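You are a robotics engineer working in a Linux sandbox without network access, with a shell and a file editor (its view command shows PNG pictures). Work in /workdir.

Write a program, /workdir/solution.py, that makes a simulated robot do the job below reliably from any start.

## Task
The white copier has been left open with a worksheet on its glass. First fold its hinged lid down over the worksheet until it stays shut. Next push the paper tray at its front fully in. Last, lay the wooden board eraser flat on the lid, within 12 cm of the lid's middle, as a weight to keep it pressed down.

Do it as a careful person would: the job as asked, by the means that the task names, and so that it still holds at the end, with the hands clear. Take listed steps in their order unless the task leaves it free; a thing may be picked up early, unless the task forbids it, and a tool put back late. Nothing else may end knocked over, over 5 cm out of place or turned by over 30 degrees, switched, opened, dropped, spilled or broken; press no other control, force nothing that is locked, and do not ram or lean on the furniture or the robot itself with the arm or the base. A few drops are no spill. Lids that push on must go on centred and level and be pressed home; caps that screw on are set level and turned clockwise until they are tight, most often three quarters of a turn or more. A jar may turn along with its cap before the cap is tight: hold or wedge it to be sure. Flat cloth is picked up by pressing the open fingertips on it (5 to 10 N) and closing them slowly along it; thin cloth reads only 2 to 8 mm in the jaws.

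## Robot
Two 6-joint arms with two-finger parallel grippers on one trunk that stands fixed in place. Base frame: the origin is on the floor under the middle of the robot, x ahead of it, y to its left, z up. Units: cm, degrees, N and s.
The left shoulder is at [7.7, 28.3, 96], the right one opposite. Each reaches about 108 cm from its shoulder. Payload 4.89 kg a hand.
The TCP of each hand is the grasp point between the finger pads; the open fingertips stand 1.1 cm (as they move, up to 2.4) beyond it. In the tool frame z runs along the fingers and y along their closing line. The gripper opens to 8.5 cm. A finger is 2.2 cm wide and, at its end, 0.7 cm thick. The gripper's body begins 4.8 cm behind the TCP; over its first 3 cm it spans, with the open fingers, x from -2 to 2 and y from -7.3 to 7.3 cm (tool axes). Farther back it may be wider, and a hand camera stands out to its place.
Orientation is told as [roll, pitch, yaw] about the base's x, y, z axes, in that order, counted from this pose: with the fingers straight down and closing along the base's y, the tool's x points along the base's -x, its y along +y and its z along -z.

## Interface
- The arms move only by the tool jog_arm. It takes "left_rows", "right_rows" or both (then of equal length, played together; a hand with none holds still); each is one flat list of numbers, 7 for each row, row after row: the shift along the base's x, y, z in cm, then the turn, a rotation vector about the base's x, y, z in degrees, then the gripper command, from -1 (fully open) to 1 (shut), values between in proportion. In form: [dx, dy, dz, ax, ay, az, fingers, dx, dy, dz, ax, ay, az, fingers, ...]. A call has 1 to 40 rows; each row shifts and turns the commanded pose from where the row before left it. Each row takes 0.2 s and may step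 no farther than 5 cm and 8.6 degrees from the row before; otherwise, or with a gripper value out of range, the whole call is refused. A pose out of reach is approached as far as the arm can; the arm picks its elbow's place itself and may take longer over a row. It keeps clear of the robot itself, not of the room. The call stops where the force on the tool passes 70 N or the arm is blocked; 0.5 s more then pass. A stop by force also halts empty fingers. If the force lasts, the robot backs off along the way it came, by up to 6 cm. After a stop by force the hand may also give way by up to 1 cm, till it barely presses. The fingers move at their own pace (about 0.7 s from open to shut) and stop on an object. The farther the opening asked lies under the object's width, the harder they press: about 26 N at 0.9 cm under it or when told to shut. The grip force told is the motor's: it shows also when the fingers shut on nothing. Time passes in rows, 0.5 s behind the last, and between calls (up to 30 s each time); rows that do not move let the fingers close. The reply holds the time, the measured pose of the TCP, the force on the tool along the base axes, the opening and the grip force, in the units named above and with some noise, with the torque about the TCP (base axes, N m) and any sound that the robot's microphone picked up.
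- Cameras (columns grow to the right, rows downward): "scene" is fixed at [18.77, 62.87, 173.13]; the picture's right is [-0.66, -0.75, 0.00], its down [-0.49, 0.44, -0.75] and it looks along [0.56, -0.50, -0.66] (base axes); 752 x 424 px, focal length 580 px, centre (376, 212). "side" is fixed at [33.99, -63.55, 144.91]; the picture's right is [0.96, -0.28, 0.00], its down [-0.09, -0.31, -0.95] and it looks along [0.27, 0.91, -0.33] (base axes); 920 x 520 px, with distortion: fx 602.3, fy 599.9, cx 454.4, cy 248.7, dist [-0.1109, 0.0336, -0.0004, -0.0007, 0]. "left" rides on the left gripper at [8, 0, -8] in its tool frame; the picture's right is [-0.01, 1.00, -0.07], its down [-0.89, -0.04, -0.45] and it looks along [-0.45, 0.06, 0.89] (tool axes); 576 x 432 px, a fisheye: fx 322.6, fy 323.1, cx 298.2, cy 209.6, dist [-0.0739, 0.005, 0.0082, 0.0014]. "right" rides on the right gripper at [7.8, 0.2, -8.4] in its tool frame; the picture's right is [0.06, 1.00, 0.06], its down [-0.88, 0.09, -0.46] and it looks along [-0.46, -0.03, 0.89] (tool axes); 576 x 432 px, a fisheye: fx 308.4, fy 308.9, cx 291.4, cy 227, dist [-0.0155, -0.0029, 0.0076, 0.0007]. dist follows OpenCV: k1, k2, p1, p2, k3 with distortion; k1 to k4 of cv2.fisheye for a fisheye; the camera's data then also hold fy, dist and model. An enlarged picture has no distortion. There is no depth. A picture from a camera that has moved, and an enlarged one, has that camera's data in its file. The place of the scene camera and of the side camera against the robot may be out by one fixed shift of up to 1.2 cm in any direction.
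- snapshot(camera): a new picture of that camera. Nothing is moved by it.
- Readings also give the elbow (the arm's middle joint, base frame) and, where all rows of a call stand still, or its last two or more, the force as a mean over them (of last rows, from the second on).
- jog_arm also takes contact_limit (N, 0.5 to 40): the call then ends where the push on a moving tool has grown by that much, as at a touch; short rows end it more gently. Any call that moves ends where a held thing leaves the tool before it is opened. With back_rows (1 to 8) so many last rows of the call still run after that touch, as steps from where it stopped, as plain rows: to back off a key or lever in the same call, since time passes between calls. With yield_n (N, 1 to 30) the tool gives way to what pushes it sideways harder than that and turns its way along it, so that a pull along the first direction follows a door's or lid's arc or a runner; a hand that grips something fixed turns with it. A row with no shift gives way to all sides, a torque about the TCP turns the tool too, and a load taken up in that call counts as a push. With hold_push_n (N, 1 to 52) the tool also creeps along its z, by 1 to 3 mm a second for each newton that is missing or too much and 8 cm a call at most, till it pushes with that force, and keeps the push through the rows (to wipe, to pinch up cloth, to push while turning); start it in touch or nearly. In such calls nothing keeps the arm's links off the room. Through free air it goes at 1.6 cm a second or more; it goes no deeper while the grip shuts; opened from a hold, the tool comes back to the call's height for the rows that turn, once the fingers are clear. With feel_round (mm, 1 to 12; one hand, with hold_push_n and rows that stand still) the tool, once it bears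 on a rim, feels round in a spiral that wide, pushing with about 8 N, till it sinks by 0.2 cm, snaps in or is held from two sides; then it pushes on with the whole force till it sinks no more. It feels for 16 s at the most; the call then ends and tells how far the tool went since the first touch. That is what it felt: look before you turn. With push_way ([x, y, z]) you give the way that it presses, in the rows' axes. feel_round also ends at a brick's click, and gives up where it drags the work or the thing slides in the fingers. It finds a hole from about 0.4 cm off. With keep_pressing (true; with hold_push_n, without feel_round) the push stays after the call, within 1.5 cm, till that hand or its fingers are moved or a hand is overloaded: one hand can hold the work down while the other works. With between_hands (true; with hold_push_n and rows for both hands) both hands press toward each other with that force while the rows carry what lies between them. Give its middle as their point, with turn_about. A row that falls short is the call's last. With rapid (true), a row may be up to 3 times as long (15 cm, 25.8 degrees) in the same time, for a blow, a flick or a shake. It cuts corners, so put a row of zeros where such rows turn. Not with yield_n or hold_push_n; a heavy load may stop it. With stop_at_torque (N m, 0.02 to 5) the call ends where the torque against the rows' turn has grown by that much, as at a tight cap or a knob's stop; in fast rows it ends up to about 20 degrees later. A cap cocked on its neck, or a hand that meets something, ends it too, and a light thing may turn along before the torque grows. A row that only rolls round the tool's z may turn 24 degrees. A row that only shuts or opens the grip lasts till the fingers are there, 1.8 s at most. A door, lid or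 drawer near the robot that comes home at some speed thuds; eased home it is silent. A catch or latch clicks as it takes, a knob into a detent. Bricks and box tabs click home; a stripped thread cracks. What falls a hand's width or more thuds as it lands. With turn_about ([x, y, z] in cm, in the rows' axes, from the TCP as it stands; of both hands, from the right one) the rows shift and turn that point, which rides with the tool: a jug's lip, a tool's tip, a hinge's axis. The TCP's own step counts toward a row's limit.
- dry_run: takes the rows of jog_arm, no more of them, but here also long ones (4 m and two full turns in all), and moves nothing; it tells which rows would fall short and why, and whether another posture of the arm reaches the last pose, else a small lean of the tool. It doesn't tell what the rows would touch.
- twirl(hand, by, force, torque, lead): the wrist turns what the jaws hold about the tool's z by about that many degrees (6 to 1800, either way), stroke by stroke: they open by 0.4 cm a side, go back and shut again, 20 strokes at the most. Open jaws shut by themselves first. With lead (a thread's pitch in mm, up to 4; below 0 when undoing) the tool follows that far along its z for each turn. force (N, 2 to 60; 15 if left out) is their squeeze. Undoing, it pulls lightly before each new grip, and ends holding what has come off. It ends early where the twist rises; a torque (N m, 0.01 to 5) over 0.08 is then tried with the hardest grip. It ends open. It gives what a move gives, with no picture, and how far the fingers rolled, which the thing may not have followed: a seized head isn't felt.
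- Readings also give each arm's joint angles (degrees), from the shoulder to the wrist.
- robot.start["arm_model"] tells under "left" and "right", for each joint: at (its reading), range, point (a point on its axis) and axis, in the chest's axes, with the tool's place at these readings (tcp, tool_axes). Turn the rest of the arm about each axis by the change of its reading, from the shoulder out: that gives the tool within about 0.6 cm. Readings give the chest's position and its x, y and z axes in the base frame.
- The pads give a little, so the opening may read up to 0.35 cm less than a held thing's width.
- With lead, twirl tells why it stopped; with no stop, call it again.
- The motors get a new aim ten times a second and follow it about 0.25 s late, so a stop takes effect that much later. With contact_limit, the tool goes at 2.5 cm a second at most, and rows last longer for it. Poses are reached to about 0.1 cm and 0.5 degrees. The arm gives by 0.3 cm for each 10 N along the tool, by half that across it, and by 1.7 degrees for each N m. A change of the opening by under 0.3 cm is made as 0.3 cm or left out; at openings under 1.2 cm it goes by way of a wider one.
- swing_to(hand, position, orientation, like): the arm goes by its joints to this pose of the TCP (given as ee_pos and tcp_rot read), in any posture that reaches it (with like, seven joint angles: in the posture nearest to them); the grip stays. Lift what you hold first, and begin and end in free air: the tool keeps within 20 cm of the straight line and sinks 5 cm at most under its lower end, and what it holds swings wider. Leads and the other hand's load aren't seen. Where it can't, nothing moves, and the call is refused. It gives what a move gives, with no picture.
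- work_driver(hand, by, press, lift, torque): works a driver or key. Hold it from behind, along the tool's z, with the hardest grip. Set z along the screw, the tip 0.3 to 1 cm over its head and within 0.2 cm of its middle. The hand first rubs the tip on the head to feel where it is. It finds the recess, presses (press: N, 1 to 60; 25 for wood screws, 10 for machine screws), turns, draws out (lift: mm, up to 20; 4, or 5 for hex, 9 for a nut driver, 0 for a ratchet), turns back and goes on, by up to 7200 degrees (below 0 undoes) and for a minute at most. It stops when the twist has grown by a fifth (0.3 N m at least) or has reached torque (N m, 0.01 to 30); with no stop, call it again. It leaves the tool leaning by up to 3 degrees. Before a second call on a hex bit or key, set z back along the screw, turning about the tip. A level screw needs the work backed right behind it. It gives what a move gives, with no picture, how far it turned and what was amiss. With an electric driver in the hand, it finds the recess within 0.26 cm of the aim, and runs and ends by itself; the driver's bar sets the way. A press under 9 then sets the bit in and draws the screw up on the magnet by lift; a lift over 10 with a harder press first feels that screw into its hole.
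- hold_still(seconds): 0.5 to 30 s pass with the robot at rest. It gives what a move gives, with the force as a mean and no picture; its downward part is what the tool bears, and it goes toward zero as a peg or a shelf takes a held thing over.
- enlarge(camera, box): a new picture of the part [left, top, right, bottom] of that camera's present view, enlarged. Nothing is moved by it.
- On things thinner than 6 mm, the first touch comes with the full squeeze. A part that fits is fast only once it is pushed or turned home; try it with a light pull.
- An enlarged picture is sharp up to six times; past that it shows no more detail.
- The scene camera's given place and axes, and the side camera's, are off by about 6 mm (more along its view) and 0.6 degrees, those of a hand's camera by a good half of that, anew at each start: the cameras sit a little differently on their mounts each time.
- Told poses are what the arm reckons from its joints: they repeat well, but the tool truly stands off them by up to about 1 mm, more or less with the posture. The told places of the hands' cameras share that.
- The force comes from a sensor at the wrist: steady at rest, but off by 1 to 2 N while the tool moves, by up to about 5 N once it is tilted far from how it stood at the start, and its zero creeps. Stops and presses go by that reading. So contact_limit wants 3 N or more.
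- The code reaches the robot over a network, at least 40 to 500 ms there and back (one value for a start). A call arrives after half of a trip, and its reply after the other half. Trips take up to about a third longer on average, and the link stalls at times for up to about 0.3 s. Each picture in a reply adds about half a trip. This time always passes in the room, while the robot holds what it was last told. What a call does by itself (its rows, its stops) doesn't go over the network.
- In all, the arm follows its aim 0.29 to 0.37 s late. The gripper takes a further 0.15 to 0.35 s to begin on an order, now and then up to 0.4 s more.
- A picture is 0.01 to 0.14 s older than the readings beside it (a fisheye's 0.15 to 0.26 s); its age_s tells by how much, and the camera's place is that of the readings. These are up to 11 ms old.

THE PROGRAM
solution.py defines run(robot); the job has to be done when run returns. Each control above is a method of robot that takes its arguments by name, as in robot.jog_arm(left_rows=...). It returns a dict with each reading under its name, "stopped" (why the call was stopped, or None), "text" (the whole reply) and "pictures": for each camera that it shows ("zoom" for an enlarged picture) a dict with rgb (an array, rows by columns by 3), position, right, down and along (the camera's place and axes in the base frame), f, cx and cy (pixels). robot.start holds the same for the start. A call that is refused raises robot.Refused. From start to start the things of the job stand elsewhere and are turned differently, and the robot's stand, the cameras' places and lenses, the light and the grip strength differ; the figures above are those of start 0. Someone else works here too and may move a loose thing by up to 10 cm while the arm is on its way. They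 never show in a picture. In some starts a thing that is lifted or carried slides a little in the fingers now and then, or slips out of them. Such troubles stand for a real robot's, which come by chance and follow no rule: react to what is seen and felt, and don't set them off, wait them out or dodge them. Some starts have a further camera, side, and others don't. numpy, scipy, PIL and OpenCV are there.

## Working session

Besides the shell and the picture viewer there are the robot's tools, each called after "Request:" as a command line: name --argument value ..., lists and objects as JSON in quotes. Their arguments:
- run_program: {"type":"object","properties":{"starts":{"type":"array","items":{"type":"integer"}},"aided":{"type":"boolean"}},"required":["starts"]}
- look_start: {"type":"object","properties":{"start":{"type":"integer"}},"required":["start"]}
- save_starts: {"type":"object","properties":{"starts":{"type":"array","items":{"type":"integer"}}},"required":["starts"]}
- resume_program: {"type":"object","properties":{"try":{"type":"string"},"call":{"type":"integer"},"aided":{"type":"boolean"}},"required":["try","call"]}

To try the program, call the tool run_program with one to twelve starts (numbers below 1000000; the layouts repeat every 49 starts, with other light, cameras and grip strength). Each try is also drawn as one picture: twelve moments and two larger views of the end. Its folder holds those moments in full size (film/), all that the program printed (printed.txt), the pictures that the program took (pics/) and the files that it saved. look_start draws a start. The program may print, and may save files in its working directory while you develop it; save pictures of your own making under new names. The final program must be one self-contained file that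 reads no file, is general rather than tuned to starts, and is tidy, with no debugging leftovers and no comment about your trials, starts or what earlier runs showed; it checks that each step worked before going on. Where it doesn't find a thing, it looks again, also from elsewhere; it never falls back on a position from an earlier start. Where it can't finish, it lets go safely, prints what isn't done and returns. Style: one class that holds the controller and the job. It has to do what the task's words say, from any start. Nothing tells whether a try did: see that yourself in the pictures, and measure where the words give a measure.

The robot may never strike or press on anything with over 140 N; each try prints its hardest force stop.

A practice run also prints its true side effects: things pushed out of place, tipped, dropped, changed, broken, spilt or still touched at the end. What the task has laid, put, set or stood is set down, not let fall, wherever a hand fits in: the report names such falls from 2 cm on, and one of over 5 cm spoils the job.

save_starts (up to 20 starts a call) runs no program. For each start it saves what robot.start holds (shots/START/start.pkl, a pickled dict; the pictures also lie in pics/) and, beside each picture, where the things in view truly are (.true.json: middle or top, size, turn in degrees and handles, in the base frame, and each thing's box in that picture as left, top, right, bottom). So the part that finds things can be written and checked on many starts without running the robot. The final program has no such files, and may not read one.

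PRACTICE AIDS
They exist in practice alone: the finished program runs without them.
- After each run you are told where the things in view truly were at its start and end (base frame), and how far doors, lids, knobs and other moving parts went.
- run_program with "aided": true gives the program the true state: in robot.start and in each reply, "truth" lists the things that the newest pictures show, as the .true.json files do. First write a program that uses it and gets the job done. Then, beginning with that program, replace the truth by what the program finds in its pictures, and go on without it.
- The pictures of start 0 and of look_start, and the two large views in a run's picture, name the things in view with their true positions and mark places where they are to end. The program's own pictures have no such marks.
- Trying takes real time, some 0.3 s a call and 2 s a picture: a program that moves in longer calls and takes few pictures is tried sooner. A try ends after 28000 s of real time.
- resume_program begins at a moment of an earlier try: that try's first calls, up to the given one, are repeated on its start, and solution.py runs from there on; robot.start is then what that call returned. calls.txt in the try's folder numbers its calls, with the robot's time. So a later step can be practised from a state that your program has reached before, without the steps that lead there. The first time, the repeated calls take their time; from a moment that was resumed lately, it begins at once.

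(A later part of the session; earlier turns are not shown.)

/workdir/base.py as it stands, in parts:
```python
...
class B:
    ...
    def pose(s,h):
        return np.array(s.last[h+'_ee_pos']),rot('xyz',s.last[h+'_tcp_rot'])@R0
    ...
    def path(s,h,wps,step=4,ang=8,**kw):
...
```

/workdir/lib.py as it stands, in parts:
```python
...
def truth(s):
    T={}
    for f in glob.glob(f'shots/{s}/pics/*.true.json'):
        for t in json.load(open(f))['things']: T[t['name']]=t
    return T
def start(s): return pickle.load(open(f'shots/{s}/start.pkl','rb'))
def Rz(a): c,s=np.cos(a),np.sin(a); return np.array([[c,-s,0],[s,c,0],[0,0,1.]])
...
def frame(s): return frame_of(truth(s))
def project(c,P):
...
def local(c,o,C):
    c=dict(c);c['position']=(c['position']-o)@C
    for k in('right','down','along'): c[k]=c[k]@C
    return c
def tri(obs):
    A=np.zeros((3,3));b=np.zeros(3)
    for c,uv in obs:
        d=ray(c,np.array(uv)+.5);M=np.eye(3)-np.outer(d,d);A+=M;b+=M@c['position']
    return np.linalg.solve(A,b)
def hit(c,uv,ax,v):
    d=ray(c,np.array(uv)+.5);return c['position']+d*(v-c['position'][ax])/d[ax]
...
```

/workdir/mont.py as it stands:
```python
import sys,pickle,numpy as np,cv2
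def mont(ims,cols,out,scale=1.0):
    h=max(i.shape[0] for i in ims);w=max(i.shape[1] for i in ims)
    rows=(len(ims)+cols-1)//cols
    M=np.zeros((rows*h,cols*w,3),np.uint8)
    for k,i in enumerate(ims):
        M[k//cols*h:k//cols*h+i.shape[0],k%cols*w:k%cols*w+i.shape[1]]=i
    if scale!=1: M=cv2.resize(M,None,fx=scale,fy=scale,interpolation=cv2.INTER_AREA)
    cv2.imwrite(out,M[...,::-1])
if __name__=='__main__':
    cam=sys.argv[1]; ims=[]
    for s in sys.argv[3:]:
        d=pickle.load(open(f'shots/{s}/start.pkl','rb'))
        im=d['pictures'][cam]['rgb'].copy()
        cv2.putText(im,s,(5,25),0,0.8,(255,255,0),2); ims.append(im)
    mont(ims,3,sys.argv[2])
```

```bash
cd /workdir && for s in 1 5; do head -46 runs/004_start$s/printed.txt | sed -e 's/ q \[[^]]*\]//' -e 's/the force on the tool.*//' -e "s/('paper tray'[^)]*)//" | tr -d '\n' | sed 's/t \([0-9]\)/\n\1/g' | tr -s ' '; done
```

```text
3.9 right [-12.69 -3.95 26.27] F [-1.9 -1.1 0.4] op 0.0 None []
5.8 right [-15.92 -4.06 24.35] F [-1.3 -1.1 -0.5] op 0.0 None [] [('lid', 52.5), ] []
7.3 right [-17.35 -3.98 23.32] F [ 5.5 -1.8 2.6] op 0.0 None [] [('lid', 51.3), ] []
8.8 right [-18.82 -3.98 22.09] F [ 5.8 -0.5 2.4] op 0.0 None [] [('lid', 47.5), ] []
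10.3 right [-20.15 -3.99 20.76] F [ 6.2 -0.6 1.5] op 0.0 None [] [('lid', 43.7), ] []
12.3 right [-21.42 -3.98 19.38] F [ 7.3 -1.3 1.4] op 0.0 None [] [('lid', 39.9), ] []
13.8 right [-22.57 -4. 17.96] F [ 4.7 -0.1 2. ] op 0.0 None [] [('lid', 36.0), ] []
15.3 right [-23.68 -4.02 16.64] F [ 4.5 -1.5 4.3] op 0.0 None [] [('lid', 32.2), ] []
17.0 right [-24.7 -4.01 14.88] F [ 0.5 -1.2 6. ] op 0.0 None [] [('lid', 28.0), ] []
18.5 right [-25.44 -4.01 13.34] F [-5.2 0.1 8.8] op 0.0 None [] [('lid', 24.2), ] []
19.9 right [-26.03 -4.01 11.41] F [-4.4 -2.1 8.3] op 0.0 None [] [('lid', 19.8), ] []
22.0 right [-26.59 -3.96 9.67] F [-4.2 -2.6 6.8] op 0.0 None [] [('lid', 15.9), ] []
23.5 right [-27.05 -4.02 7.86] F [-4.9 -2.4 7.1] op 0.0 None [] [('lid', 11.9), ] []
24.9 right [-27.37 -3.99 6. ] F [-3.4 -1.8 5.9] op 0.0 None [] [('lid', 7.8), ] []
26.4 right [-27.54 -4. 4.26] F [-2.9 -2.6 6.2] op 0.0 None [] [('lid', 4.0), ] []
27.8 right [-27.58 -4. 3.68] F [-2.6 -0.6 6.1] op 0.0 None [] [('lid', 2.8), ] []
29.1 right [-27.6 -3.99 3.38] F [-1.6 -0.8 5.6] op 0.0 None [] [('lid', 2.1), ] []
30.5 right [-27.61 -3.96 2.85] F [-3.3 -1.6 6.1] op 0.0 None [] [('lid', 1.0), ] []
31.8 right [-27.6 -3.99 2.56] F [-0.7 1.6 6.7] op 0.0 None [] [('lid', 0.4), ] []
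33.1 right [-27.62 -4.01 2.41] F [0.4 1.4 5.4] op 0.0 None [] [('lid', 0.0), ] []
34.4 right [-27.63 -4.01 2.39] F [-0.2 0.8 10. ] op 0.0 None [] [('lid', -0.0), ] []
35.7 right [-27.64 -4.01 2.38] F [ 0.1 0.6 20.3] op 0.0 None [] [('lid', -0.0), ] []
37.2 right [-27.64 -4. 2.37] F [ 0.7 1.2 33. ] op 0.0 None [] [('lid', -0.0), ] []
39.3 right [-27.6 -4.06 6.73] F [-1.5 -0.6 -0.1] op 0.0 None []
3.9 right [-12.73 -4. 26.22] F [0.9 2.4 1. ] op 0.0 None []
5.5 right [-15.9 -4.03 24.3 ] F [2.5 2.6 0.6] op 0.0 None [] [('lid', 54.6), ] []
6.6 right [-17.39 -3.99 23.27] F [2. 2.2 1. ] op 0.0 None [] [('lid', 51.0), ] []
7.7 right [-18.91 -3.99 22.11] F [2.2 1.8 1.4] op 0.0 None [] [('lid', 47.2), ] []
8.8 right [-20.25 -3.96 20.8 ] F [1.2 3.1 1.9] op 0.0 None [] [('lid', 43.5), ] []
10.1 right [-21.43 -4.07 19.34] F [1.9 3.2 1.8] op 0.0 None [] [('lid', 39.7), ] []
11.3 right [-22.56 -3.95 17.96] F [2.4 2.7 1.3] op 0.0 None [] [('lid', 35.8), ] []
12.4 right [-23.62 -4.02 16.42] F [1.9 3.3 2. ] op 0.0 None [] [('lid', 31.8), ] []
13.5 right [-24.5 -4.01 14.86] F [1.3 2.7 1.8] op 0.0 None [] [('lid', 27.8), ] []
14.7 right [-25.36 -3.95 13.14] F [1.3 1.7 1.9] op 0.0 None [] [('lid', 23.8), ] []
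15.8 right [-26.01 -3.98 11.48] F [1.9 2.7 1.4] op 0.0 None [] [('lid', 19.9), ] []
17.1 right [-26.64 -4.03 9.61] F [1. 2.8 1.5] op 0.0 None [] [('lid', 15.6), ] []
18.2 right [-27.05 -4.08 7.89] F [1.1 2.8 1.7] op 0.0 None [] [('lid', 11.8), ] []
19.3 right [-27.41 -3.93 6.1 ] F [1.5 2.3 1.8] op 0.0 None [] [('lid', 7.9), ] []
20.4 right [-27.53 -4.04 4.25] F [1. 2.6 2.3] op 0.0 None [] [('lid', 3.9), ] []
21.4 right [-27.55 -3.94 3.73] F [0.9 2.1 1.6] op 0.0 None [] [('lid', 2.7), ] []
22.3 right [-27.65 -4.02 3.34] F [0.8 3.1 1.7] op 0.0 None [] [('lid', 1.9), ] []
23.2 right [-27.65 -4.07 2.86] F [1. 2.3 1.9] op 0.0 None [] [('lid', 0.8), ] []
24.1 right [-27.6 -3.94 2.62] F [0.7 3. 1.3] op 0.0 None [] [('lid', 0.3), ] []
25.1 right [-27.65 -3.97 2.46] F [2.6 3.1 3.2] op 0.0 None [] [('lid', -0.0), ] []
26.0 right [-27.67 -3.98 2.45] F [1.2 4.8 9.6] op 0.0 None [] [('lid', -0.0), ] []
27.1 right [-27.66 -4. 2.45] F [-1.3 4.4 18.2] op 0.0 None [] [('lid', -0.0), ] []
28.6 right [-27.66 -4. 2.46] F [2.7 5.4 4. ] op 0.0 stopped in row 2 (right hand): [('lid', -0.0), ] ["stopped in row 2 (right hand): 
29.9 right [-27.64 -4.12 8.2 ] F [1.2 2.3 0.3] op 0.0 None []
```

```bash
cd /workdir && python3 -c "
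from lib import *
o,C,p=pickle.load(open('runs/004_start1/pics.pkl','rb'))
o,C,q=pickle.load(open('runs/004_start5/pics.pkl','rb'))
mont([c['rgb'] for n,c in p[1:3]+p[4:5]+q[4:6]],3,'v/a.png',0.7)
"
```

```text
(no output)
```

View /workdir/v/a.png

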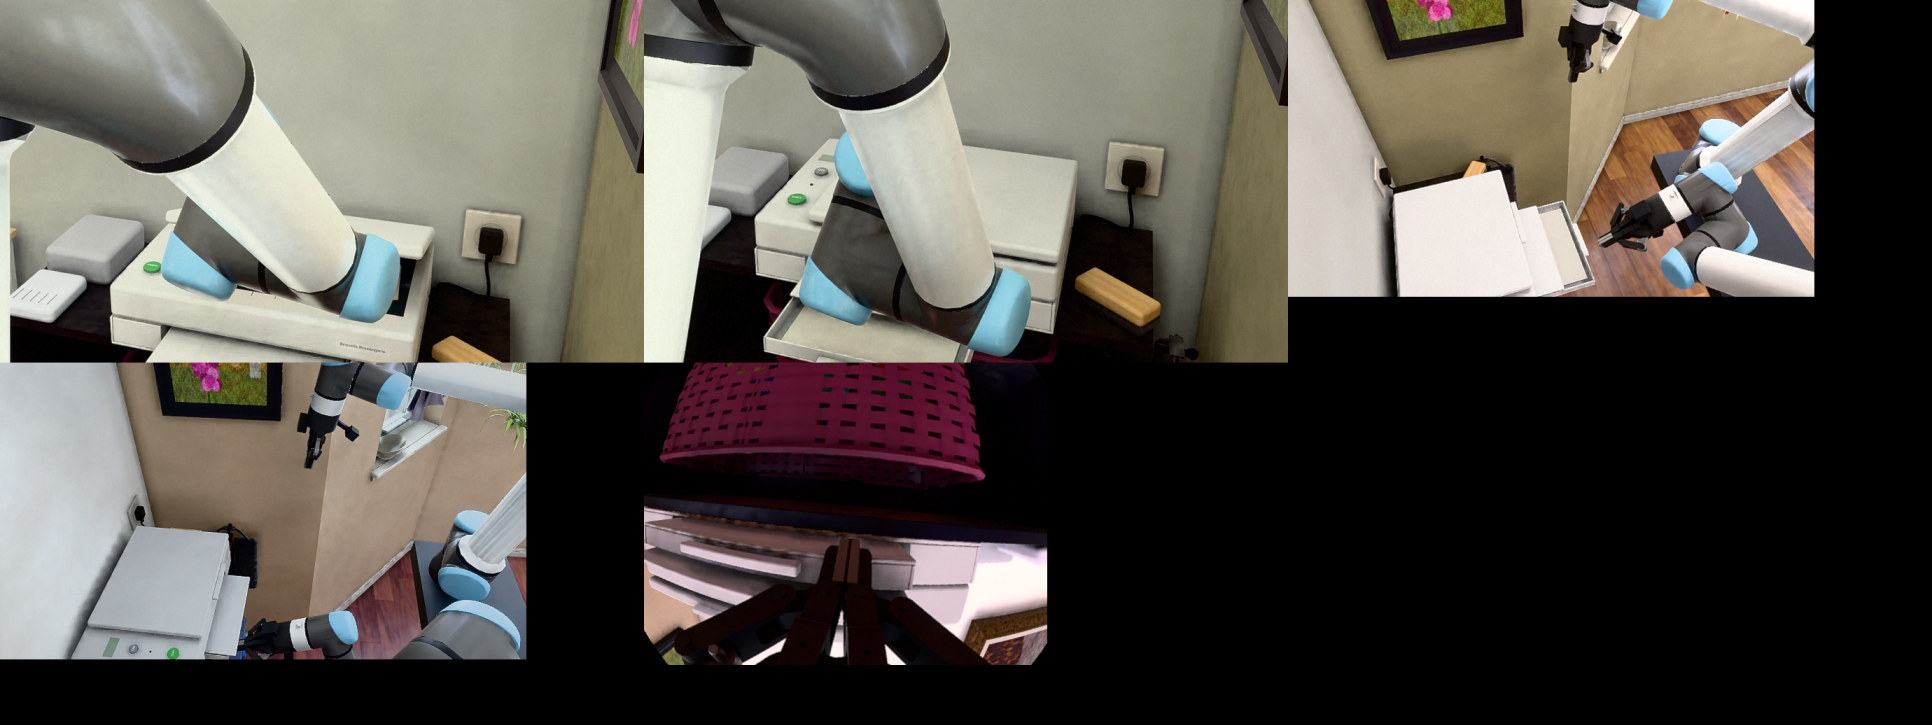

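```bash
cd /workdir && cat > kin.py <<'E'
import numpy as np
def fk(h,q):
    s=1 if h=='right' else -1
    q=np.radians(q);f=s*q[0];er=np.array([np.cos(f),np.sin(f),0]);el=np.array([-np.sin(f),np.cos(f),0]);Z=np.array([0,0,1.])
    b=np.array([6,-42*s,96.]);e=b+42.5*(np.sin(q[1])*er+np.cos(q[1])*Z);a=q[1]+q[2]
    w=e+39.2*(np.sin(a)*er+np.cos(a)*Z)+s*.7*el
    u=np.cos(q[3]-a)*er+np.sin(q[3]-a)*Z
    c=w+s*12.7*el+10*u
    z=s*np.cos(q[4])*el+np.sin(q[4])*np.cross(el,u)
    x=-u*np.cos(q[5])-s*np.sin(q[5])*np.cross(z,u)
    return c+24.2*z,np.stack([x,np.cross(z,x),z],1)
E
cat base.py kin.py > solution.py; cat >> solution.py <<'E'
def run(robot):
    b=B(robot)
    def dry(h,qs,n=12):
        q=np.delete(b.last[h+'_joint angles'],2);p,R=b.pose(h);rows=[];Q=[]
        for g in qs:
            for t in np.linspace(0,1,n+1)[1:]:
                qq=q+(np.array(g)-q)*t;P,M=fk(h,qq);Q.append(qq)
                rows+=[*(P-p),*Rot.from_matrix(M@R.T).as_rotvec(degrees=True),-1];p,R=P,M
            q=np.array(g)
        try:
            r=robot.dry_run(**{h+'_rows':[float(x) for x in rows]})
            print(h,qs,r['text'][:420].replace('\n',' | '))
            return r
        except robot.Refused as e: print('refused',e)
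    print(fk('left',np.delete(b.last['left_joint angles'],2)),b.pose('left')[0])
    r=dry('left',[[10,0,80,80,90,0]]);print({k:v for k,v in r.items() if k!='truth'})
    r=dry('left',[[10,40,91,163,110,53],[10,40,91,163,170,53]]);print(list(r))
    dry('left',[[10,20,80,100,110,-90],[10,20,80,100,170,-90]])
    dry('left',[[10,20,80,100,110,90],[10,20,80,100,170,90]])
    dry('left',[[10,0,110,170,90,0],[10,0,164,224,90,0]])
E
python3 - <<'E'
import sys;sys.path.insert(0,'/workdir')
import os;os.chdir('/workdir')
from lib import *
def cam(s,n,loc=True):
    c=start(s)['pictures'][n];o,y=frame(s)
    return local(c,o,Rz(y)) if loc else c
k=2760/2576
c=cam(6,'side',False)
for u in [(1915,585),(2278,655),(2283,572),(1925,535),(2107,548)]: print('beam',hit(c,(u[0]*k-1840,u[1]*k-520),2,79.7))
k2=2256/2212
print('sill',tri([(cam(1,'scene'),(440*k2,99*k2)),(cam(1,'right'),(37,93)),(cam(3,'right'),(1237-1152,246))]))
print('socket tl',tri([(cam(1,'side'),(589*k,289*k)),(cam(1,'scene'),(118*k2,228*k2)),(cam(5,'side'),(1133*k-920,918*k-520))]))
print('big pic',tri([(cam(1,'side'),(303*k,202*k)),(cam(8,'side'),(404*k,1188*k-1040)),(cam(5,'side'),(1497*k-920,950*k-520))]))
print('trolley',tri([(cam(1,'side'),(272*k,299*k)),(cam(1,'left'),(445,324)),(cam(5,'side'),(1495*k-920,921*k-520))]))
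E
```

```text
beam [ 14.68 -55.23  79.7 ]
beam [17.24 56.18 79.7 ]
beam [-11.63  55.08  79.7 ]
beam [ -4.03 -58.86  79.7 ]
beam [-9.64  0.04 79.7 ]
sill [-76.08 -65.11  -7.96]
socket tl [  2.55 -25.49   4.46]
big pic [ 0.45 44.94 17.02]
trolley [  1.55  60.07 -13.41]
```

Request:
run_program --starts '[1]' --aided true

```text
start 1: the program ran to its end; ended at 2 s after 5 calls; force stops 0; side effects: none; picture: runs/005_start1/film.png
truly, at the start (base frame, cm): copier lid middle [82.4, -30.0, 102.6], turned to 52.5 degrees (shut 0.0, open 80.0); copier paper tray middle [62.3, -27.9, 80.5], slid to 10.0 (shut 0.0, open 22.0); board eraser middle [74.0, -55.8, 81.2], turned 62.0 degrees
truly, at the end (base frame, cm): copier lid middle [82.4, -30.0, 102.6], turned to 52.5 degrees (shut 0.0, open 80.0); copier paper tray middle [62.3, -27.9, 80.5], slid to 10.0 (shut 0.0, open 22.0); board eraser middle [74.0, -55.8, 81.2], turned 62.0 degrees
truly, parts that move: copier lid turns from 0 (shut) to 80 (open) degrees: 52.5 at the start, 52.5 to 52.5 on the way, 52.5 at the end; copier paper tray slides from 0 (shut) to 220 (open) mm: 100 at the start, 100 to 100 on the way, 100 at the end
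(array([ 38.64136188,  -3.75096829, 130.19680731]), array([[-9.99999125e-01,  7.52980853e-07, -1.32319336e-03],
       [-7.52980853e-07,  9.99999352e-01,  1.13812584e-03],
       [ 1.32319336e-03,  1.13812584e-03, -9.99998477e-01]])) [ 38.62  -3.73 130.25]
left [[10, 0, 80, 80, 90, 0]] every row is in reach
{'stopped': None, 'text': 'every row is in reach', 'every row is in reach': '', 'pictures': {}}
left [[10, 40, 91, 163, 110, 53], [10, 40, 91, 163, 170, 53]] left hand would fall short: row 20, 21, 22, 23, 24 (row 20: the arm would meet the robot's body; short by 1.6 cm and 4.0 degrees; no clear posture reaches the last pose from here; it does with the tool turned by [-2.0, -2.0, -15.0] degrees about the base axes)
['stopped', 'text', 'left hand would fall short', 'truth', 'pictures']
left [[10, 20, 80, 100, 110, -90], [10, 20, 80, 100, 170, -90]] left hand would fall short: row 21, 22, 23, 24 (row 21: the arm would meet the robot's body; short by 1.2 cm and 3.0 degrees; no clear posture reaches the last pose from here; it does with the tool turned by [0.0, 3.0, 15.0] degrees about the base axes)
left [[10, 20, 80, 100, 110, 90], [10, 20, 80, 100, 170, 90]] left hand would fall short: row 21, 22, 23, 24 (row 21: the arm would meet the robot's body; short by 1.1 cm and 2.0 degrees; no clear posture reaches the last pose from here; it does with the tool turned by [-10.0, 4.0, 10.0] degrees about the base axes)
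left [[10, 0, 110, 170, 90, 0], [10, 0, 164, 224, 90, 0]] left hand would fall short: row 24 (row 24: the arm would meet the robot's body; short by 3.0 cm and 0.0 degrees; no clear posture reaches the last pose from here; it does with the tool turned by [-7.0, 1.0, -13.0] degrees about the base axes)
```

```bash
cd /workdir && mkdir -p parts && cat > parts/00_head.py <<'E'
"""Shut the copier's lid, push its paper tray in and lay the board eraser on the lid.

The copier is found in the pictures, and all planning is done in its own frame: the origin is on
the lid's hinge, x runs from the copier's front to its back, y to the left and z up (cm, degrees).
"""
import itertools

import cv2
import numpy as np
from scipy.ndimage import map_coordinates
from scipy.optimize import least_squares, minimize
from scipy.spatial.transform import Rotation

X, Y, Z = np.eye(3)
HANDS = ("right", "left")
FINGERS_DOWN = np.diag([-1.0, 1.0, -1.0])

# The arms and their grippers.
UPPER_ARM, FOREARM, WRIST_ASIDE, WRIST_AHEAD, TOOL_LENGTH = 42.5, 39.2, 13.4, 10.0, 24.2
JOINTS_LOW = np.array([-160.0, -50.0, 16.0, -55.0, 35.0, -170.0])
JOINTS_HIGH = np.array([160.0, 105.0, 146.0, 260.0, 135.0, 170.0])
CM_PER_DEGREE = np.array([1.2, 1.2, 0.9, 0.45, 0.4, 0.15])
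WIDE_OPEN = 8.5
HALF_FINGER = 1.1

# The copier's build.
DECK_Z = -2.45
GLASS = (-23.9, -1.4, -19.0, 11.0)
COPY_KEY = np.array([-22.5, 17.2, -1.8])
LID_LENGTH, LID_THICKNESS, LID_SIDES = 28.6, 1.8, (-21.0, 13.0)
LID_MIDDLE = np.array([-14.4, -4.0, 0.0])
TRAY_FRONT_X, TRAY_HALF_WIDTH = -34.0, 12.6
TRAY_HANDLE = np.array([-35.6, 0.0, -10.5])
SHELF_Z = -12.2
STRIP = (-27.3, 2.5, -33.7, -21.0)  # the free shelf top to the right of the copier

# What stands round it, as boxes: x from, to, y from, to, z from, to.
COPIER_BOX = (-29.2, 1.0, -21.0, 21.0, -40.0, 0.0)
ROOM = np.array([
    COPIER_BOX,
    (-36.0, -28.0, -13.0, 13.0, -12.2, -8.7),      # output shelf
    (-29.5, 9.0, -33.7, 45.0, -200.0, -13.7),      # shelf, lowered to let the fingertips near
    (-29.0, 9.0, 23.0, 200.0, -200.0, 6.0),        # things on the left
    (3.0, 90.0, -200.0, 200.0, -200.0, 200.0),     # back wall
    (-0.5, 9.0, -34.0, -25.0, -20.0, 4.5),         # plug
    (-1.5, 9.0, 42.0, 200.0, 14.0, 200.0),         # picture on the back wall
    (-58.0, 90.0, -200.0, -42.7, -200.0, 200.0),   # side wall
    (-42.3, -6.2, -60.0, -39.8, 26.4, 200.0),      # pictures on the side wall
    (-34.0, -15.0, -60.0, -34.5, -200.0, -12.5),   # bag
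    (-74.0, 0.0, -200.0, -48.0, -200.0, 200.0),    # window bay
    (-92.0, 0.0, -200.0, -62.0, -200.0, 200.0),
    (-200.0, 0.0, -200.0, -80.0, -200.0, 200.0),
])
TRUNK = np.array([(-16.0, 19.0, -58.0, 58.0, 0.0, 82.0), (-19.0, 0.0, -9.0, 9.0, 0.0, 190.0)])

# The eraser: a wooden block on a felt pad.
ERASER = np.array([11.0, 4.6, 3.4])
FELT, EDGE_RADIUS = 1.2, 0.5


class CopierJob:
    """The controller of both arms and the job that they do."""

    def __init__(self, robot):
        self.robot = robot
        self.reading = robot.start
        self.origin, self.axes = np.zeros(3), np.eye(3)
        chest = np.array(robot.start["chest position"])
        self.base = {h: chest + robot.start["arm_model"][h]["point"][0] for h in HANDS}
        self.opening = {h: min(robot.start[h + "_opening"], WIDE_OPEN) for h in HANDS}
        self.mount = {}
        for hand in HANDS:
            picture, (place, turn) = robot.start["pictures"][hand], self.pose(hand)
            self.mount[hand] = ((picture["position"] - place) @ turn, picture["along"] @ turn)
        self.camera_error = {name: np.zeros(6) for name in robot.start["pictures"]}
        self.lid_angle = self.tray_out = 0.0
        self.held = {}
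        self.random = np.random.default_rng(0)

    # ---------------------------------------------------------------- geometry

    @staticmethod
    def turn(axes, degrees):
        """Rotation matrices for turns about the named fixed axes, in their order."""
        return Rotation.from_euler(axes, degrees, degrees=True).as_matrix()

    @staticmethod
    def grid(*values):
        """All combinations of the values, one in each row."""
        return np.array(list(itertools.product(*values)), float)

    @staticmethod
    def box_distance(points, boxes):
        """The signed distance from each point to the nearest of the boxes."""
        x, y, z = np.moveaxis(points, -1, 0).astype(np.float32, order="C")
        nearest = np.full(x.shape, np.inf, np.float32)
        for x0, x1, y0, y1, z0, z1 in np.asarray(boxes, np.float32):
            out = [np.maximum(lo - v, v - hi) for v, lo, hi in ((x, x0, x1), (y, y0, y1), (z, z0, z1))]
            inside = np.minimum(np.maximum(np.maximum(out[0], out[1]), out[2]), 0)
            nearest = np.minimum(nearest, np.sqrt(sum(np.maximum(o, 0) ** 2 for o in out)) + inside)
        return nearest.astype(float)

E
cat > parts/30_arm.py <<'E'
    # ---------------------------------------------------------------- the arms' model

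    def pose(self, hand):
        """The TCP's measured place and axes."""
        place = (np.array(self.reading[hand + "_ee_pos"]) - self.origin) @ self.axes
        return place, self.axes.T @ self.turn("xyz", self.reading[hand + "_tcp_rot"]) @ FINGERS_DOWN

    def joints(self, hand):
        return np.delete(np.array(self.reading[hand + "_joint angles"], float), 2)

    def force(self, hand):
        return np.array(self.reading[hand + "_ft_force"]) @ self.axes

    def forward(self, hand, joints):
        """For rows of joint angles: the TCP's places and axes, and balls that fill the arm."""
        side = 1 if hand == "right" else -1
        pan, lift, bend, nod, swing, roll = np.radians(np.atleast_2d(joints)).T[..., None]
        out = (np.cos(pan) * X + side * np.sin(pan) * Y) @ self.axes
        inward = side * np.cross(Z, out)
        base = (self.base[hand] - self.origin) @ self.axes
        upper = UPPER_ARM * (np.sin(lift) * out + np.cos(lift) * Z)
        fore = FOREARM * (np.sin(lift + bend) * out + np.cos(lift + bend) * Z)
        ahead = np.cos(nod - lift - bend) * out + np.sin(nod - lift - bend) * Z
        z = np.cos(swing) * inward + side * np.sin(swing) * np.cross(inward, ahead)
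        x = -np.cos(roll) * ahead - side * np.sin(roll) * np.cross(z, ahead)
        elbow, wrist = base + upper, base + upper + fore
        centre = wrist + WRIST_ASIDE * inward + WRIST_AHEAD * ahead
        balls = [(base + 13.8 * inward + t * upper, 5.8) for t in (0, 0.25, 0.5, 0.75, 1)]
        balls += [(elbow + 2 * inward, 5.8)]
        balls += [(elbow + 0.7 * inward + t * fore, 4.1) for t in np.linspace(0.15, 1, 10)]
        balls += [(wrist + t * inward, 4.0) for t in (-1.5, 5, 9)]
        balls += [(centre - t * ahead, 4.0) for t in (12, 6)]
        balls += [(centre + t * z, 4.0) for t in (-2, 3, 8, 11.5)]
        return (centre + TOOL_LENGTH * z, np.stack([x, np.cross(z, x), z], -1),
                np.stack([b[0] for b in balls], 1), np.array([b[1] for b in balls]))

    def inverse(self, hand, places, turns):
        """Joint angles (elbow up) for poses of the TCP, and which of them the arm can take."""
        side = 1 if hand == "right" else -1
        places = np.atleast_2d(places)
        turns = self.axes @ np.broadcast_to(turns, (len(places), 3, 3))
        x, z = turns[..., 0], turns[..., 2]
        centre = places @ self.axes.T + self.origin - self.base[hand] - TOOL_LENGTH * z
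        aside = WRIST_ASIDE / np.hypot(centre[:, 0], centre[:, 1])
        pan = side * np.arctan2(centre[:, 1], centre[:, 0]) - np.arcsin(np.minimum(aside, 1))
        out = np.outer(np.cos(pan), X) + np.outer(side * np.sin(pan), Y)
        inward = side * np.cross(Z, out)
        ahead = side * np.cross(z, inward)
        ahead /= np.linalg.norm(ahead, axis=1, keepdims=True) + 1e-9
        wrist = centre - WRIST_AHEAD * ahead
        far, high = (wrist * out).sum(1), wrist[:, 2]
        cosine = (far ** 2 + high ** 2 - UPPER_ARM ** 2 - FOREARM ** 2) / (2 * UPPER_ARM * FOREARM)
        bend = np.arccos(np.clip(cosine, -1, 1))
        lift = np.arctan2(far, high) - np.arctan2(FOREARM * np.sin(bend), UPPER_ARM + FOREARM * np.cos(bend))
        nod = lift + bend + np.arctan2(ahead[:, 2], (ahead * out).sum(1))
        swing = np.arccos(np.clip((z * inward).sum(1), -1, 1))
        roll = side * np.arctan2((np.cross(x, ahead) * z).sum(1), -(x * ahead).sum(1))
        joints = np.degrees(np.stack([pan, lift, bend, nod, swing, roll], 1))
        return joints, (aside < 0.6) & np.all((joints > JOINTS_LOW) & (joints < JOINTS_HIGH), 1)

    @staticmethod
    def finger_reach(opening):
        """How far the fingertips stand beyond the TCP."""
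        return np.sqrt(5.75 ** 2 - (opening / 2 - 0.57) ** 2) - 3.3

    def hand_balls(self, hand, opening):
        """Balls (x, y, z, radius in the tool frame) that outline the gripper and what it holds."""
        half, tip = opening / 2, self.finger_reach(opening)
        swung = np.arccos((half - 0.57) / 5.75) - 0.872
        knuckle = np.array([3.06 + 3.18 * np.cos(swung - 0.13), -8.35 + 3.18 * np.sin(swung - 0.13)])
        joint = np.array([half + 2.55, tip - 5.1])
        quarter = [(HALF_FINGER, half + 0.75, tip, 0), (0.6, half + 1.0, tip - 1.3, 0.45),
                   (0.7, half + 1.1, tip - 3.3, 0.5), (1.35, half + 0.75, tip - 4.45, 0.6),
                   (0, 1.2, -6.6, 2.0), (0.8, 2.0, -8.8, 2.3)]
        quarter += [(0.85, *(joint + t * (knuckle - joint)), 0.62) for t in np.linspace(0, 1, 5)]
        balls = [(a * x, b * y, z, r) for x, y, z, r in quarter for a in (-1, 1) for b in (-1, 1)]
        lens, along = self.mount[hand]
        balls += [(*(lens - 1.3 * along), 2.2), (5.5, 0, -10.8, 1.4)]
        balls += [(-4.5, y, z, 1.3) for y in (-1.4, 1.4) for z in (-10.0, -12.6)]
        if hand in self.held:
            middle, axes = self.held[hand]
            outline = self.grid((-1, -0.5, 0, 0.5, 1), (-1, 1), (-1, 1)) * ERASER / 2
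            balls += [(*point, 0) for point in middle + outline @ axes.T]
        return np.array(balls)

    def bulk(self, hand, joints):
        """A coarse set of balls for a whole arm with its hand."""
        place, turn, centres, radii = self.forward(hand, joints)
        ends = [place + turn @ point for point in ((0, 0, -4), self.mount[hand][0])]
        return np.concatenate([centres, np.stack(ends, 1)], 1), np.append(radii, (7.5, 3.5))

    def gaps(self, hand, joints, opening=None, other=None):
        """The free space round each ball of the arm; other is the other arm's bulk, if it counts."""
        place, turn, centres, radii = self.forward(hand, joints)
        balls = self.hand_balls(hand, self.opening[hand] if opening is None else opening)
        centres = np.concatenate([centres, place[:, None] + balls[:, :3] @ turn.transpose(0, 2, 1)], 1)
        tray = (TRAY_HANDLE[0] - self.tray_out, -28, -13, 13, SHELF_Z, -9.8)
        gaps = np.minimum(self.box_distance(centres, [*ROOM, tray]),
                          self.box_distance(centres @ self.axes.T + self.origin, TRUNK))
        if self.lid_angle:
            lid = (-LID_LENGTH - 1.5, 0, *LID_SIDES, -LID_THICKNESS - 0.5, 0.5)
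            gaps = np.minimum(gaps, self.box_distance(centres @ self.turn("y", self.lid_angle), [lid]))
        gaps -= np.append(radii, balls[:, 3])
        if other is None:
            return gaps
        (own, own_radii), (theirs, their_radii) = self.bulk(hand, joints), other
        flat = theirs.reshape(-1, 3)
        squares = (own ** 2).sum(-1)[..., None] + (flat ** 2).sum(-1) - 2 * own @ flat.T
        apart = (np.sqrt(np.maximum(squares, 0)) - np.tile(their_radii, len(theirs))).min(-1)
        return np.concatenate([gaps, apart - own_radii - 3.0], 1)

    def room_at(self, hand, places, turns, opening=None):
        """The least free space round the arm at each pose; far below zero where it can't reach."""
        joints, possible = self.inverse(hand, places, turns)
        room = np.full(len(joints), -99.0)
        if possible.any():
            room[possible] = self.gaps(hand, joints[possible], opening).min(1)
        return room

E
cat > parts/60_grasp.py <<'E'
    # ---------------------------------------------------------------- choosing a grasp

    def footprint(self, eraser):
        """The eraser's foot point, its heading as a turn about z, its width and its height."""
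        middle, axes = eraser
        width, height = ERASER[1:] if abs(axes[2, 2]) > 0.7 else ERASER[:0:-1]
        heading = self.turn("z", np.degrees(np.arctan2(axes[1, 0], axes[0, 0])))
        return middle - height / 2 * Z, heading, width, height

    def grasp_poses(self, eraser, styles):
        """TCP poses for grasp styles: rows of flip, pitch, roll, shift along, shift across, rise."""
        foot, heading, width, height = self.footprint(eraser)
        turns = heading @ self.turn("zyx", styles[:, :3]) @ FINGERS_DOWN
        droop = HALF_FINGER * abs(turns[:, 2, 0]) + (width / 2 + 0.7) * abs(turns[:, 2, 1])
        pads = foot + styles[:, 3:] @ heading.T + np.outer(height - 2.75 + droop - turns[:, 2, 2], Z)
        return pads - (self.finger_reach(width) - 1) * turns[..., 2], turns

    def best_grasp(self, eraser, hands=HANDS, styles=None):
        """The best way to take the eraser: its merit, free space, hand, style and opening."""
        width = self.footprint(eraser)[2]
        if styles is None:
            styles = self.grid((0, 180), np.arange(-48, 49, 8), np.arange(-15, 16, 3),
                               (-1.8, 0, 1.8), (-1.1, 0, 1.1), (0, 0.5))
        places, turns = self.grasp_poses(eraser, styles)
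        openings = np.minimum(width + 1.7 + 2 * abs(styles[:, 4]), WIDE_OPEN)
        flaw = ((styles[:, 1:] / (75, 21, 3.2, 2.2, 1.3)) ** 2).sum(1) + abs(styles[:, 2]) * styles[:, 5] / 15
        options = []
        for hand, opening in itertools.product(hands, np.unique(openings)):
            rows = np.flatnonzero(openings == opening)
            room = self.room_at(hand, places[rows], turns[rows], opening)
            above = places[rows] + self.way_out(turns[rows])
            room = np.minimum(room, self.room_at(hand, above, turns[rows], opening))
            room[~self.inverse(hand, places[rows] + 13 * Z, turns[rows])[1]] -= 1.0
            merit = np.minimum(room, 1.2) + 0.3 * np.clip(room - 1.2, 0, 1) - 0.6 * flaw[rows]
            best = merit.argmax()
            options.append((merit[best], room[best], hand, styles[rows[best]], opening))
        return max(options, key=lambda option: option[0])

    @staticmethod
    def way_out(turns):
        """The shift, upward in the plane of the pads, that takes the fingers off the eraser."""
        across = turns[..., 1]
        return 4.5 * (Z - across * across[..., 2:])

E
cat > dev.py <<'E'
from lib import *
import glob,time
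def source(): return ''.join(open(f).read() for f in sorted(glob.glob('/workdir/parts/*.py')))
exec(source(),globals())
class Fake:
    class Refused(Exception): pass
    def __init__(s,st): s.start=st
def job(s):
    j=CopierJob(Fake(start(s)));o,y=frame(s);j.origin=o;j.axes=Rz(y)
    e=truth(s)['board eraser']
    return j,((np.array(e['centre'])-o)@j.axes,Rz(np.radians(e['yaw'])-y))
E
cat > g4.py <<'E'
from dev import *
for s in range(36):
    j,e=job(s);t=time.time()
    r=[j.best_grasp(e,[h]) for h in HANDS]
    print(s,e[0][:2].round(1),'%.0f'%((np.degrees(np.arctan2(e[1][1,0],e[1][0,0]))+90)%180-90),*['| %s m %.2f room %.2f %s'%(x[2][0],x[0],x[1],x[3].tolist()) for x in r if x[1]>-50],'%.1fs'%(time.time()-t))
ims=[]
for s,n,box in [(3,'side',(280,0,540,220)),(2,'side',(370,0,630,220)),(14,'scene',(150,0,410,220)),(13,'scene',(400,0,660,220))]:
    j,e=job(s);c=local(start(s)['pictures'][n],j.origin,j.axes);im=cv2.resize((255*(c['rgb']/255)**.6).astype(np.uint8),None,fx=2,fy=2,interpolation=cv2.INTER_CUBIC)
    for h in ['right']:
        p,R,ce,ra=j.forward(h,j.joints(h));b=j.hand_balls(h,8.5)
        P=np.vstack([ce[0],p+b[:,:3]@R[0].T]);ra=np.append(ra,b[:,3])
        for q,r,u in zip(P,ra,project(c,P)):
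            z=(q-c['position'])@c['along']
            if z>10 and abs(u).max()<3000: cv2.circle(im,tuple((u*2).astype(int).tolist()),max(1,int(2*r*c['f']/z)),(255,0,0),1)
    ims.append(im[2*box[1]:2*box[3],2*box[0]:2*box[2]])
mont(ims,4,'v/a.png')
E
python3 g4.py
```

```text
0 [-18.7 -29.1] 43 | r m -0.43 room 0.05 [0.0, 16.0, 15.0, 0.0, -1.1, 0.0] | l m 1.44 room 2.40 [180.0, 8.0, 6.0, 0.0, 0.0, 0.0] 0.1s
1 [-20.6 -29. ] 56 | r m 1.41 room 1.94 [0.0, 0.0, -3.0, 0.0, 0.0, 0.0] 0.1s
2 [-21.5 -29.1] 1 | r m 1.30 room 1.77 [0.0, -24.0, 3.0, 0.0, 0.0, 0.0] 0.1s
3 [-20.2 -28.9] 16 | r m 0.28 room 0.33 [0.0, 8.0, 6.0, 0.0, 0.0, 0.0] | l m 1.43 room 2.09 [0.0, 16.0, -3.0, 0.0, 0.0, 0.0] 0.1s
4 [-14.2 -28.9] -43 | r m 1.20 room 1.23 [180.0, -8.0, 0.0, 0.0, 0.0, 0.0] 0.1s
5 [-11.5 -29.1] -2 | r m -0.07 room 0.00 [0.0, -16.0, -6.0, 0.0, 0.0, 0.0] 0.1s
6 [-11.5 -26.8] -16 | r m -1.33 room -0.64 [0.0, -48.0, 9.0, 1.8, -1.1, 0.0] | l m 0.32 room 1.00 [0.0, -16.0, 15.0, 1.8, -1.1, 0.0] 0.1s
7 [-14.6 -29.2] 73 | r m 1.24 room 2.16 [0.0, 8.0, -6.0, -1.8, 0.0, 0.0] 0.1s
8 [-17.9 -28.8] 87 | r m 0.62 room 0.84 [180.0, -16.0, 0.0, 1.8, 0.0, 0.0] 0.1s
9 [-11.1 -31.8] 1 | r m -1.41 room -0.94 [0.0, -8.0, -15.0, 0.0, 1.1, 0.0] 0.1s
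10 [-12.  -29.7] -3 | r m 0.02 room 0.16 [180.0, 16.0, 9.0, 0.0, 0.0, 0.0] 0.1s
11 [-20.6 -26.9] 12 | r m 0.74 room 1.24 [0.0, -40.0, 9.0, -1.8, 0.0, 0.0] 0.1s
12 [-15.6 -26.3] 6 | r m -0.67 room -0.49 [0.0, -40.0, 3.0, 0.0, 0.0, 0.0] | l m -0.47 room -0.06 [0.0, -40.0, 6.0, -1.8, 0.0, 0.0] 0.1s
13 [-17.9 -29.9] 78 | r m 0.95 room 1.26 [0.0, 16.0, -6.0, -1.8, 0.0, 0.0] 0.1s
14 [-13.8 -27.3] 19 | r m 0.99 room 1.38 [0.0, 24.0, -3.0, 1.8, 0.0, 0.0] 0.1s
15 [-21.7 -28.1] -32 | r m 0.95 room 1.64 [0.0, -16.0, 3.0, 1.8, -1.1, 0.0] | l m 0.05 room 0.75 [0.0, -40.0, 12.0, 1.8, -1.1, 0.0] 0.1s
16 [-11.5 -30. ] -27 | r m 0.72 room 1.26 [0.0, -32.0, -6.0, 1.8, -1.1, 0.0] 0.1s
17 [-16.6 -29.9] -32 | r m 0.78 room 1.35 [0.0, 32.0, 3.0, -1.8, 1.1, 0.0] 0.1s
18 [-22. -31.] 16 | r m 1.11 room 1.66 [0.0, -16.0, -12.0, 0.0, 0.0, 0.0] 0.1s
19 [-18.3 -30.3] 11 | r m 1.35 room 1.95 [0.0, 16.0, 6.0, 0.0, 0.0, 0.0] 0.1s
20 [-16.9 -27.8] -14 | r m -0.70 room -0.44 [180.0, 32.0, 0.0, 0.0, 1.1, 0.0] 0.1s
21 [ -9.1 -29.2] -89 | l m -2.49 room -1.52 [180.0, -32.0, 12.0, 1.8, -1.1, 0.5] 0.0s
22 [-13.1 -27.6] -8 | r m 0.01 room 0.16 [0.0, -8.0, 0.0, 0.0, -1.1, 0.0] 0.1s
23 [-15.8 -30.8] 5 | r m 0.39 room 0.60 [0.0, 8.0, -12.0, 0.0, 0.0, 0.0] 0.1s
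24 [-18.1 -28.6] 43 | r m -0.51 room -0.09 [0.0, 16.0, -12.0, -1.8, 0.0, 0.0] 0.1s
25 [-12.1 -29.6] -72 | r m 1.21 room 1.31 [0.0, 8.0, -3.0, 0.0, 0.0, 0.0] 0.1s
26 [-16.6 -27.2] 22 | r m 0.86 room 1.11 [0.0, -24.0, 0.0, -1.8, 0.0, 0.0] 0.1s
27 [-20.1 -28.9] -36 | r m 1.00 room 1.73 [0.0, 24.0, -9.0, -1.8, 0.0, 0.0] | l m 1.09 room 1.45 [0.0, 16.0, -3.0, 0.0, 1.1, 0.0] 0.1s
28 [-13.9 -30.9] 39 | r m 0.02 room 0.67 [0.0, 0.0, -15.0, -1.8, 1.1, 0.0] | l m 1.02 room 1.25 [0.0, 0.0, -12.0, 0.0, 0.0, 0.0] 0.1s
29 [-17.9 -28.9] 38 | r m 0.88 room 1.43 [0.0, -8.0, -12.0, -1.8, 0.0, 0.0] | l m 0.67 room 1.20 [0.0, -16.0, -15.0, -1.8, 0.0, 0.0] 0.1s
30 [-15.9 -26.9] 9 | r m -1.03 room -1.03 [0.0, 0.0, 0.0, 0.0, 0.0, 0.0] 0.1s
31 [-19.6 -29.9] 6 | r m 1.32 room 1.67 [0.0, -8.0, -3.0, 0.0, 0.0, 0.0] 0.1s
32 [-13.6 -28.3] 6 | r m -0.79 room -0.46 [0.0, -16.0, -9.0, -1.8, 0.0, 0.0] 0.1s
33 [-16.2 -30.3] 4 | r m 1.15 room 1.55 [0.0, -32.0, -6.0, 0.0, 0.0, 0.0] | l m -1.21 room -0.84 [0.0, -24.0, -15.0, 0.0, 0.0, 0.0] 0.1s
34 [-17.  -27.4] 10 | r m 0.53 room 0.89 [0.0, -40.0, 0.0, -1.8, 0.0, 0.0] 0.1s
35 [-15.1 -27. ] 15 | l m 0.89 room 1.38 [0.0, -40.0, 12.0, 0.0, 0.0, 0.0] 0.1s
```

View /workdir/v/a.png

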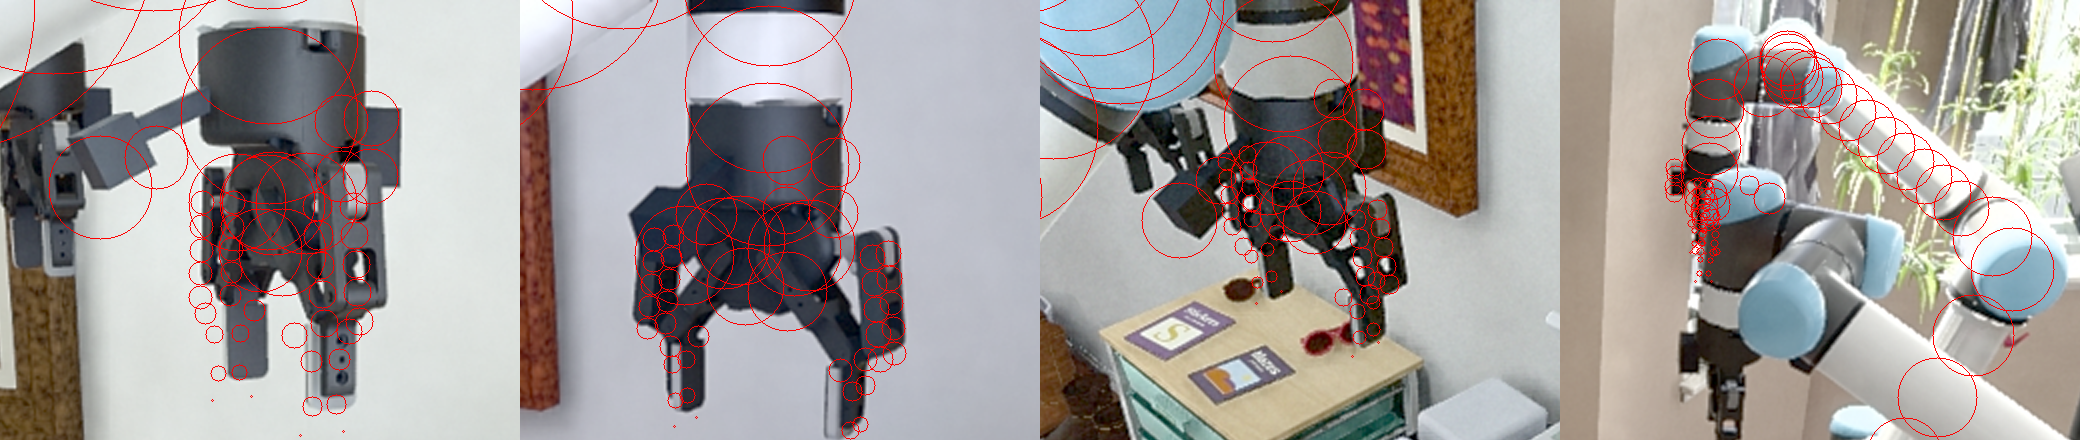

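```bash
cd /workdir && sed -i 's/(\*(lens - 1.3 \* along), 2.2), (5.5, 0, -10.8, 1.4)/(*(lens - 1.9 * along), 2.1), (5.8, 0, -11.2, 1.3)/; s/for z in (-10.0, -12.6)/for z in (-9.0, -11.6)/' parts/30_arm.py && cat > g5.py <<'E'
from dev import *
for s in [9,21,24,30,32,20]:
    j,e=job(s)
    st=j.grid((0,180),np.arange(-48,49,12),np.arange(-15,16,3),(0,),(0,),(0,))
    print(s,e[0][:2].round(1),'%.0f'%((np.degrees(np.arctan2(e[1][1,0],e[1][0,0]))+90)%180-90),' yaws -90..75')
    for x in (-13,-21):
        for y in (-28,-29.5,-31):
            print('  ',x,y,' '.join('%5.1f'%max(-9,j.best_grasp((np.array([x,y,-10.5]),Rz(np.radians(a))),styles=st)[1]) for a in range(-90,90,15)))
E
python3 g5.py
```

```text
9 [-11.1 -31.8] 1  yaws -90..75
   -13 -28  -0.8  -0.7  -0.6  -0.3  -0.9  -1.2  -1.1  -1.1  -1.0  -0.3  -1.4  -1.3
   -13 -29.5  -0.9  -1.0  -0.5  -0.1  -0.1  -0.4  -0.7  -1.3  -0.6  -0.8  -0.3  -0.0
   -13 -31  -0.6   0.1   0.2   0.4   0.5  -0.2  -1.3  -1.3  -1.9  -0.8  -0.1  -1.0
   -21 -28  -0.8  -0.7  -0.6  -0.3  -0.3   0.3   1.3   0.8  -1.0  -0.3  -0.6  -0.7
   -21 -29.5  -1.0  -0.0   0.1   0.5   1.2   1.0   1.6   1.4  -0.3   0.2   0.1   0.0
   -21 -31  -0.6   0.1   0.2   1.0   1.2   1.4   1.5   0.9   0.3   0.3  -0.1  -0.4
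21 [ -9.1 -29.2] -89  yaws -90..75
   -13 -28   0.2  -0.3   0.5   0.1  -0.0   0.0   0.2   0.2   0.4   0.7  -0.9  -0.7
   -13 -29.5  -0.4   0.2   0.6   1.5   1.2   1.0   1.0   0.7   0.1  -0.4   0.3   0.3
   -13 -31   0.9   0.6   1.3   1.8   1.4   1.6   1.7   1.3   0.1  -1.6  -2.3  -2.2
   -21 -28   1.2   1.1   0.8   1.4   0.7   0.4   0.6   0.6   0.6   1.0   0.8   0.9
   -21 -29.5   0.6   1.2   1.6   1.9   1.4   1.2   1.2   1.3   1.3   1.8   1.8   1.6
   -21 -31   1.9   2.0   1.9   2.1   1.7   1.8   1.7   1.8   1.9   2.2   1.3   1.5
24 [-18.1 -28.6] 43  yaws -90..75
   -13 -28  -0.8  -1.0  -0.9  -0.6  -1.2  -1.2  -1.3  -1.5  -1.1  -1.1  -1.1  -1.1
   -13 -29.5  -1.5  -1.0  -0.7  -0.5  -0.5  -0.6  -0.8  -1.0  -1.3  -0.3  -0.3  -0.8
   -13 -31  -0.6  -0.4  -0.3   0.1   0.1  -0.4  -1.6  -1.7  -2.1  -0.8  -1.0  -1.0
   -21 -28  -0.8  -0.8  -0.9  -0.6  -0.3   0.0   0.2  -0.5  -1.0  -0.7  -0.9  -1.0
   -21 -29.5  -1.2  -0.8  -0.3   0.1   0.2   1.2   0.6  -0.8  -0.6  -0.1  -0.3  -0.3
   -21 -31  -0.6  -0.1  -0.1   0.4   1.1   1.2   1.0  -1.2  -0.3   0.0  -0.3  -0.4
30 [-15.9 -26.9] 9  yaws -90..75
   -13 -28  -0.8  -0.3   0.1   0.4  -0.2  -0.6  -0.7  -0.7  -0.2   0.4   0.1  -0.3
   -13 -29.5   0.6   0.7   0.8   0.9   0.3   0.2   0.2   0.1   0.4   0.8   0.6   0.5
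   -13 -31   0.1   0.7   1.1   1.1   1.0   0.9   0.5   0.5   1.0   1.4   1.1   1.1
   -21 -28  -0.8  -0.3   0.1   0.4  -0.2  -0.3  -0.4  -0.5  -0.2   0.4   0.1  -0.0
   -21 -29.5   0.6   0.8   0.8   1.1   0.6   0.3   0.3   0.3   0.3   0.9   0.8   0.7
   -21 -31   0.3   1.1   1.3   1.3   1.2   0.9   0.5   0.8   1.0   1.3   1.3   1.2
32 [-13.6 -28.3] 6  yaws -90..75
   -13 -28  -0.8  -0.3  -0.6  -0.3  -0.5  -0.8  -0.8  -0.7  -0.8  -1.0  -0.2  -1.1
   -13 -29.5   0.6  -0.5  -0.2   0.4   0.2  -0.1  -0.3  -0.3  -1.0  -0.8  -1.0  -0.9
   -13 -31  -0.6   0.1   0.7   1.1   1.0   0.4   0.4  -1.0  -1.2  -2.1  -0.2  -0.3
   -21 -28  -0.8  -0.3  -0.2   0.0  -0.4  -0.7  -0.8  -0.7  -0.5  -0.0  -0.1  -1.0
   -21 -29.5   0.6   0.5   0.6   0.8   0.3  -0.1  -0.3  -0.2   0.2   0.8   0.6   0.5
   -21 -31  -0.5   0.2   1.1   1.1   1.0   0.5   0.5   0.4   1.0   1.3   1.1   0.8
20 [-16.9 -27.8] -14  yaws -90..75
   -13 -28  -0.8  -0.3  -0.2   0.0  -0.4  -0.7  -0.8  -0.7  -0.6   0.0  -0.2  -1.0
   -13 -29.5   0.6   0.5   0.6   0.8   0.3  -0.1  -0.3  -0.2   0.1   0.8   0.6   0.5
   -13 -31  -0.6   0.1   1.0   1.1   1.0   0.4   0.5   0.3   1.0   1.2   1.0   0.7
   -21 -28  -0.8  -0.3  -0.2   0.0  -0.4  -0.7  -0.8  -0.7  -0.4   0.0  -0.2  -0.3
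   -21 -29.5   0.6   0.5   0.6   0.8   0.3  -0.1  -0.3  -0.1   0.3   0.8   0.6   0.5
   -21 -31  -0.4   0.7   1.1   1.1   1.0   0.5   0.5   0.4   1.0   1.1   1.1   0.9
```

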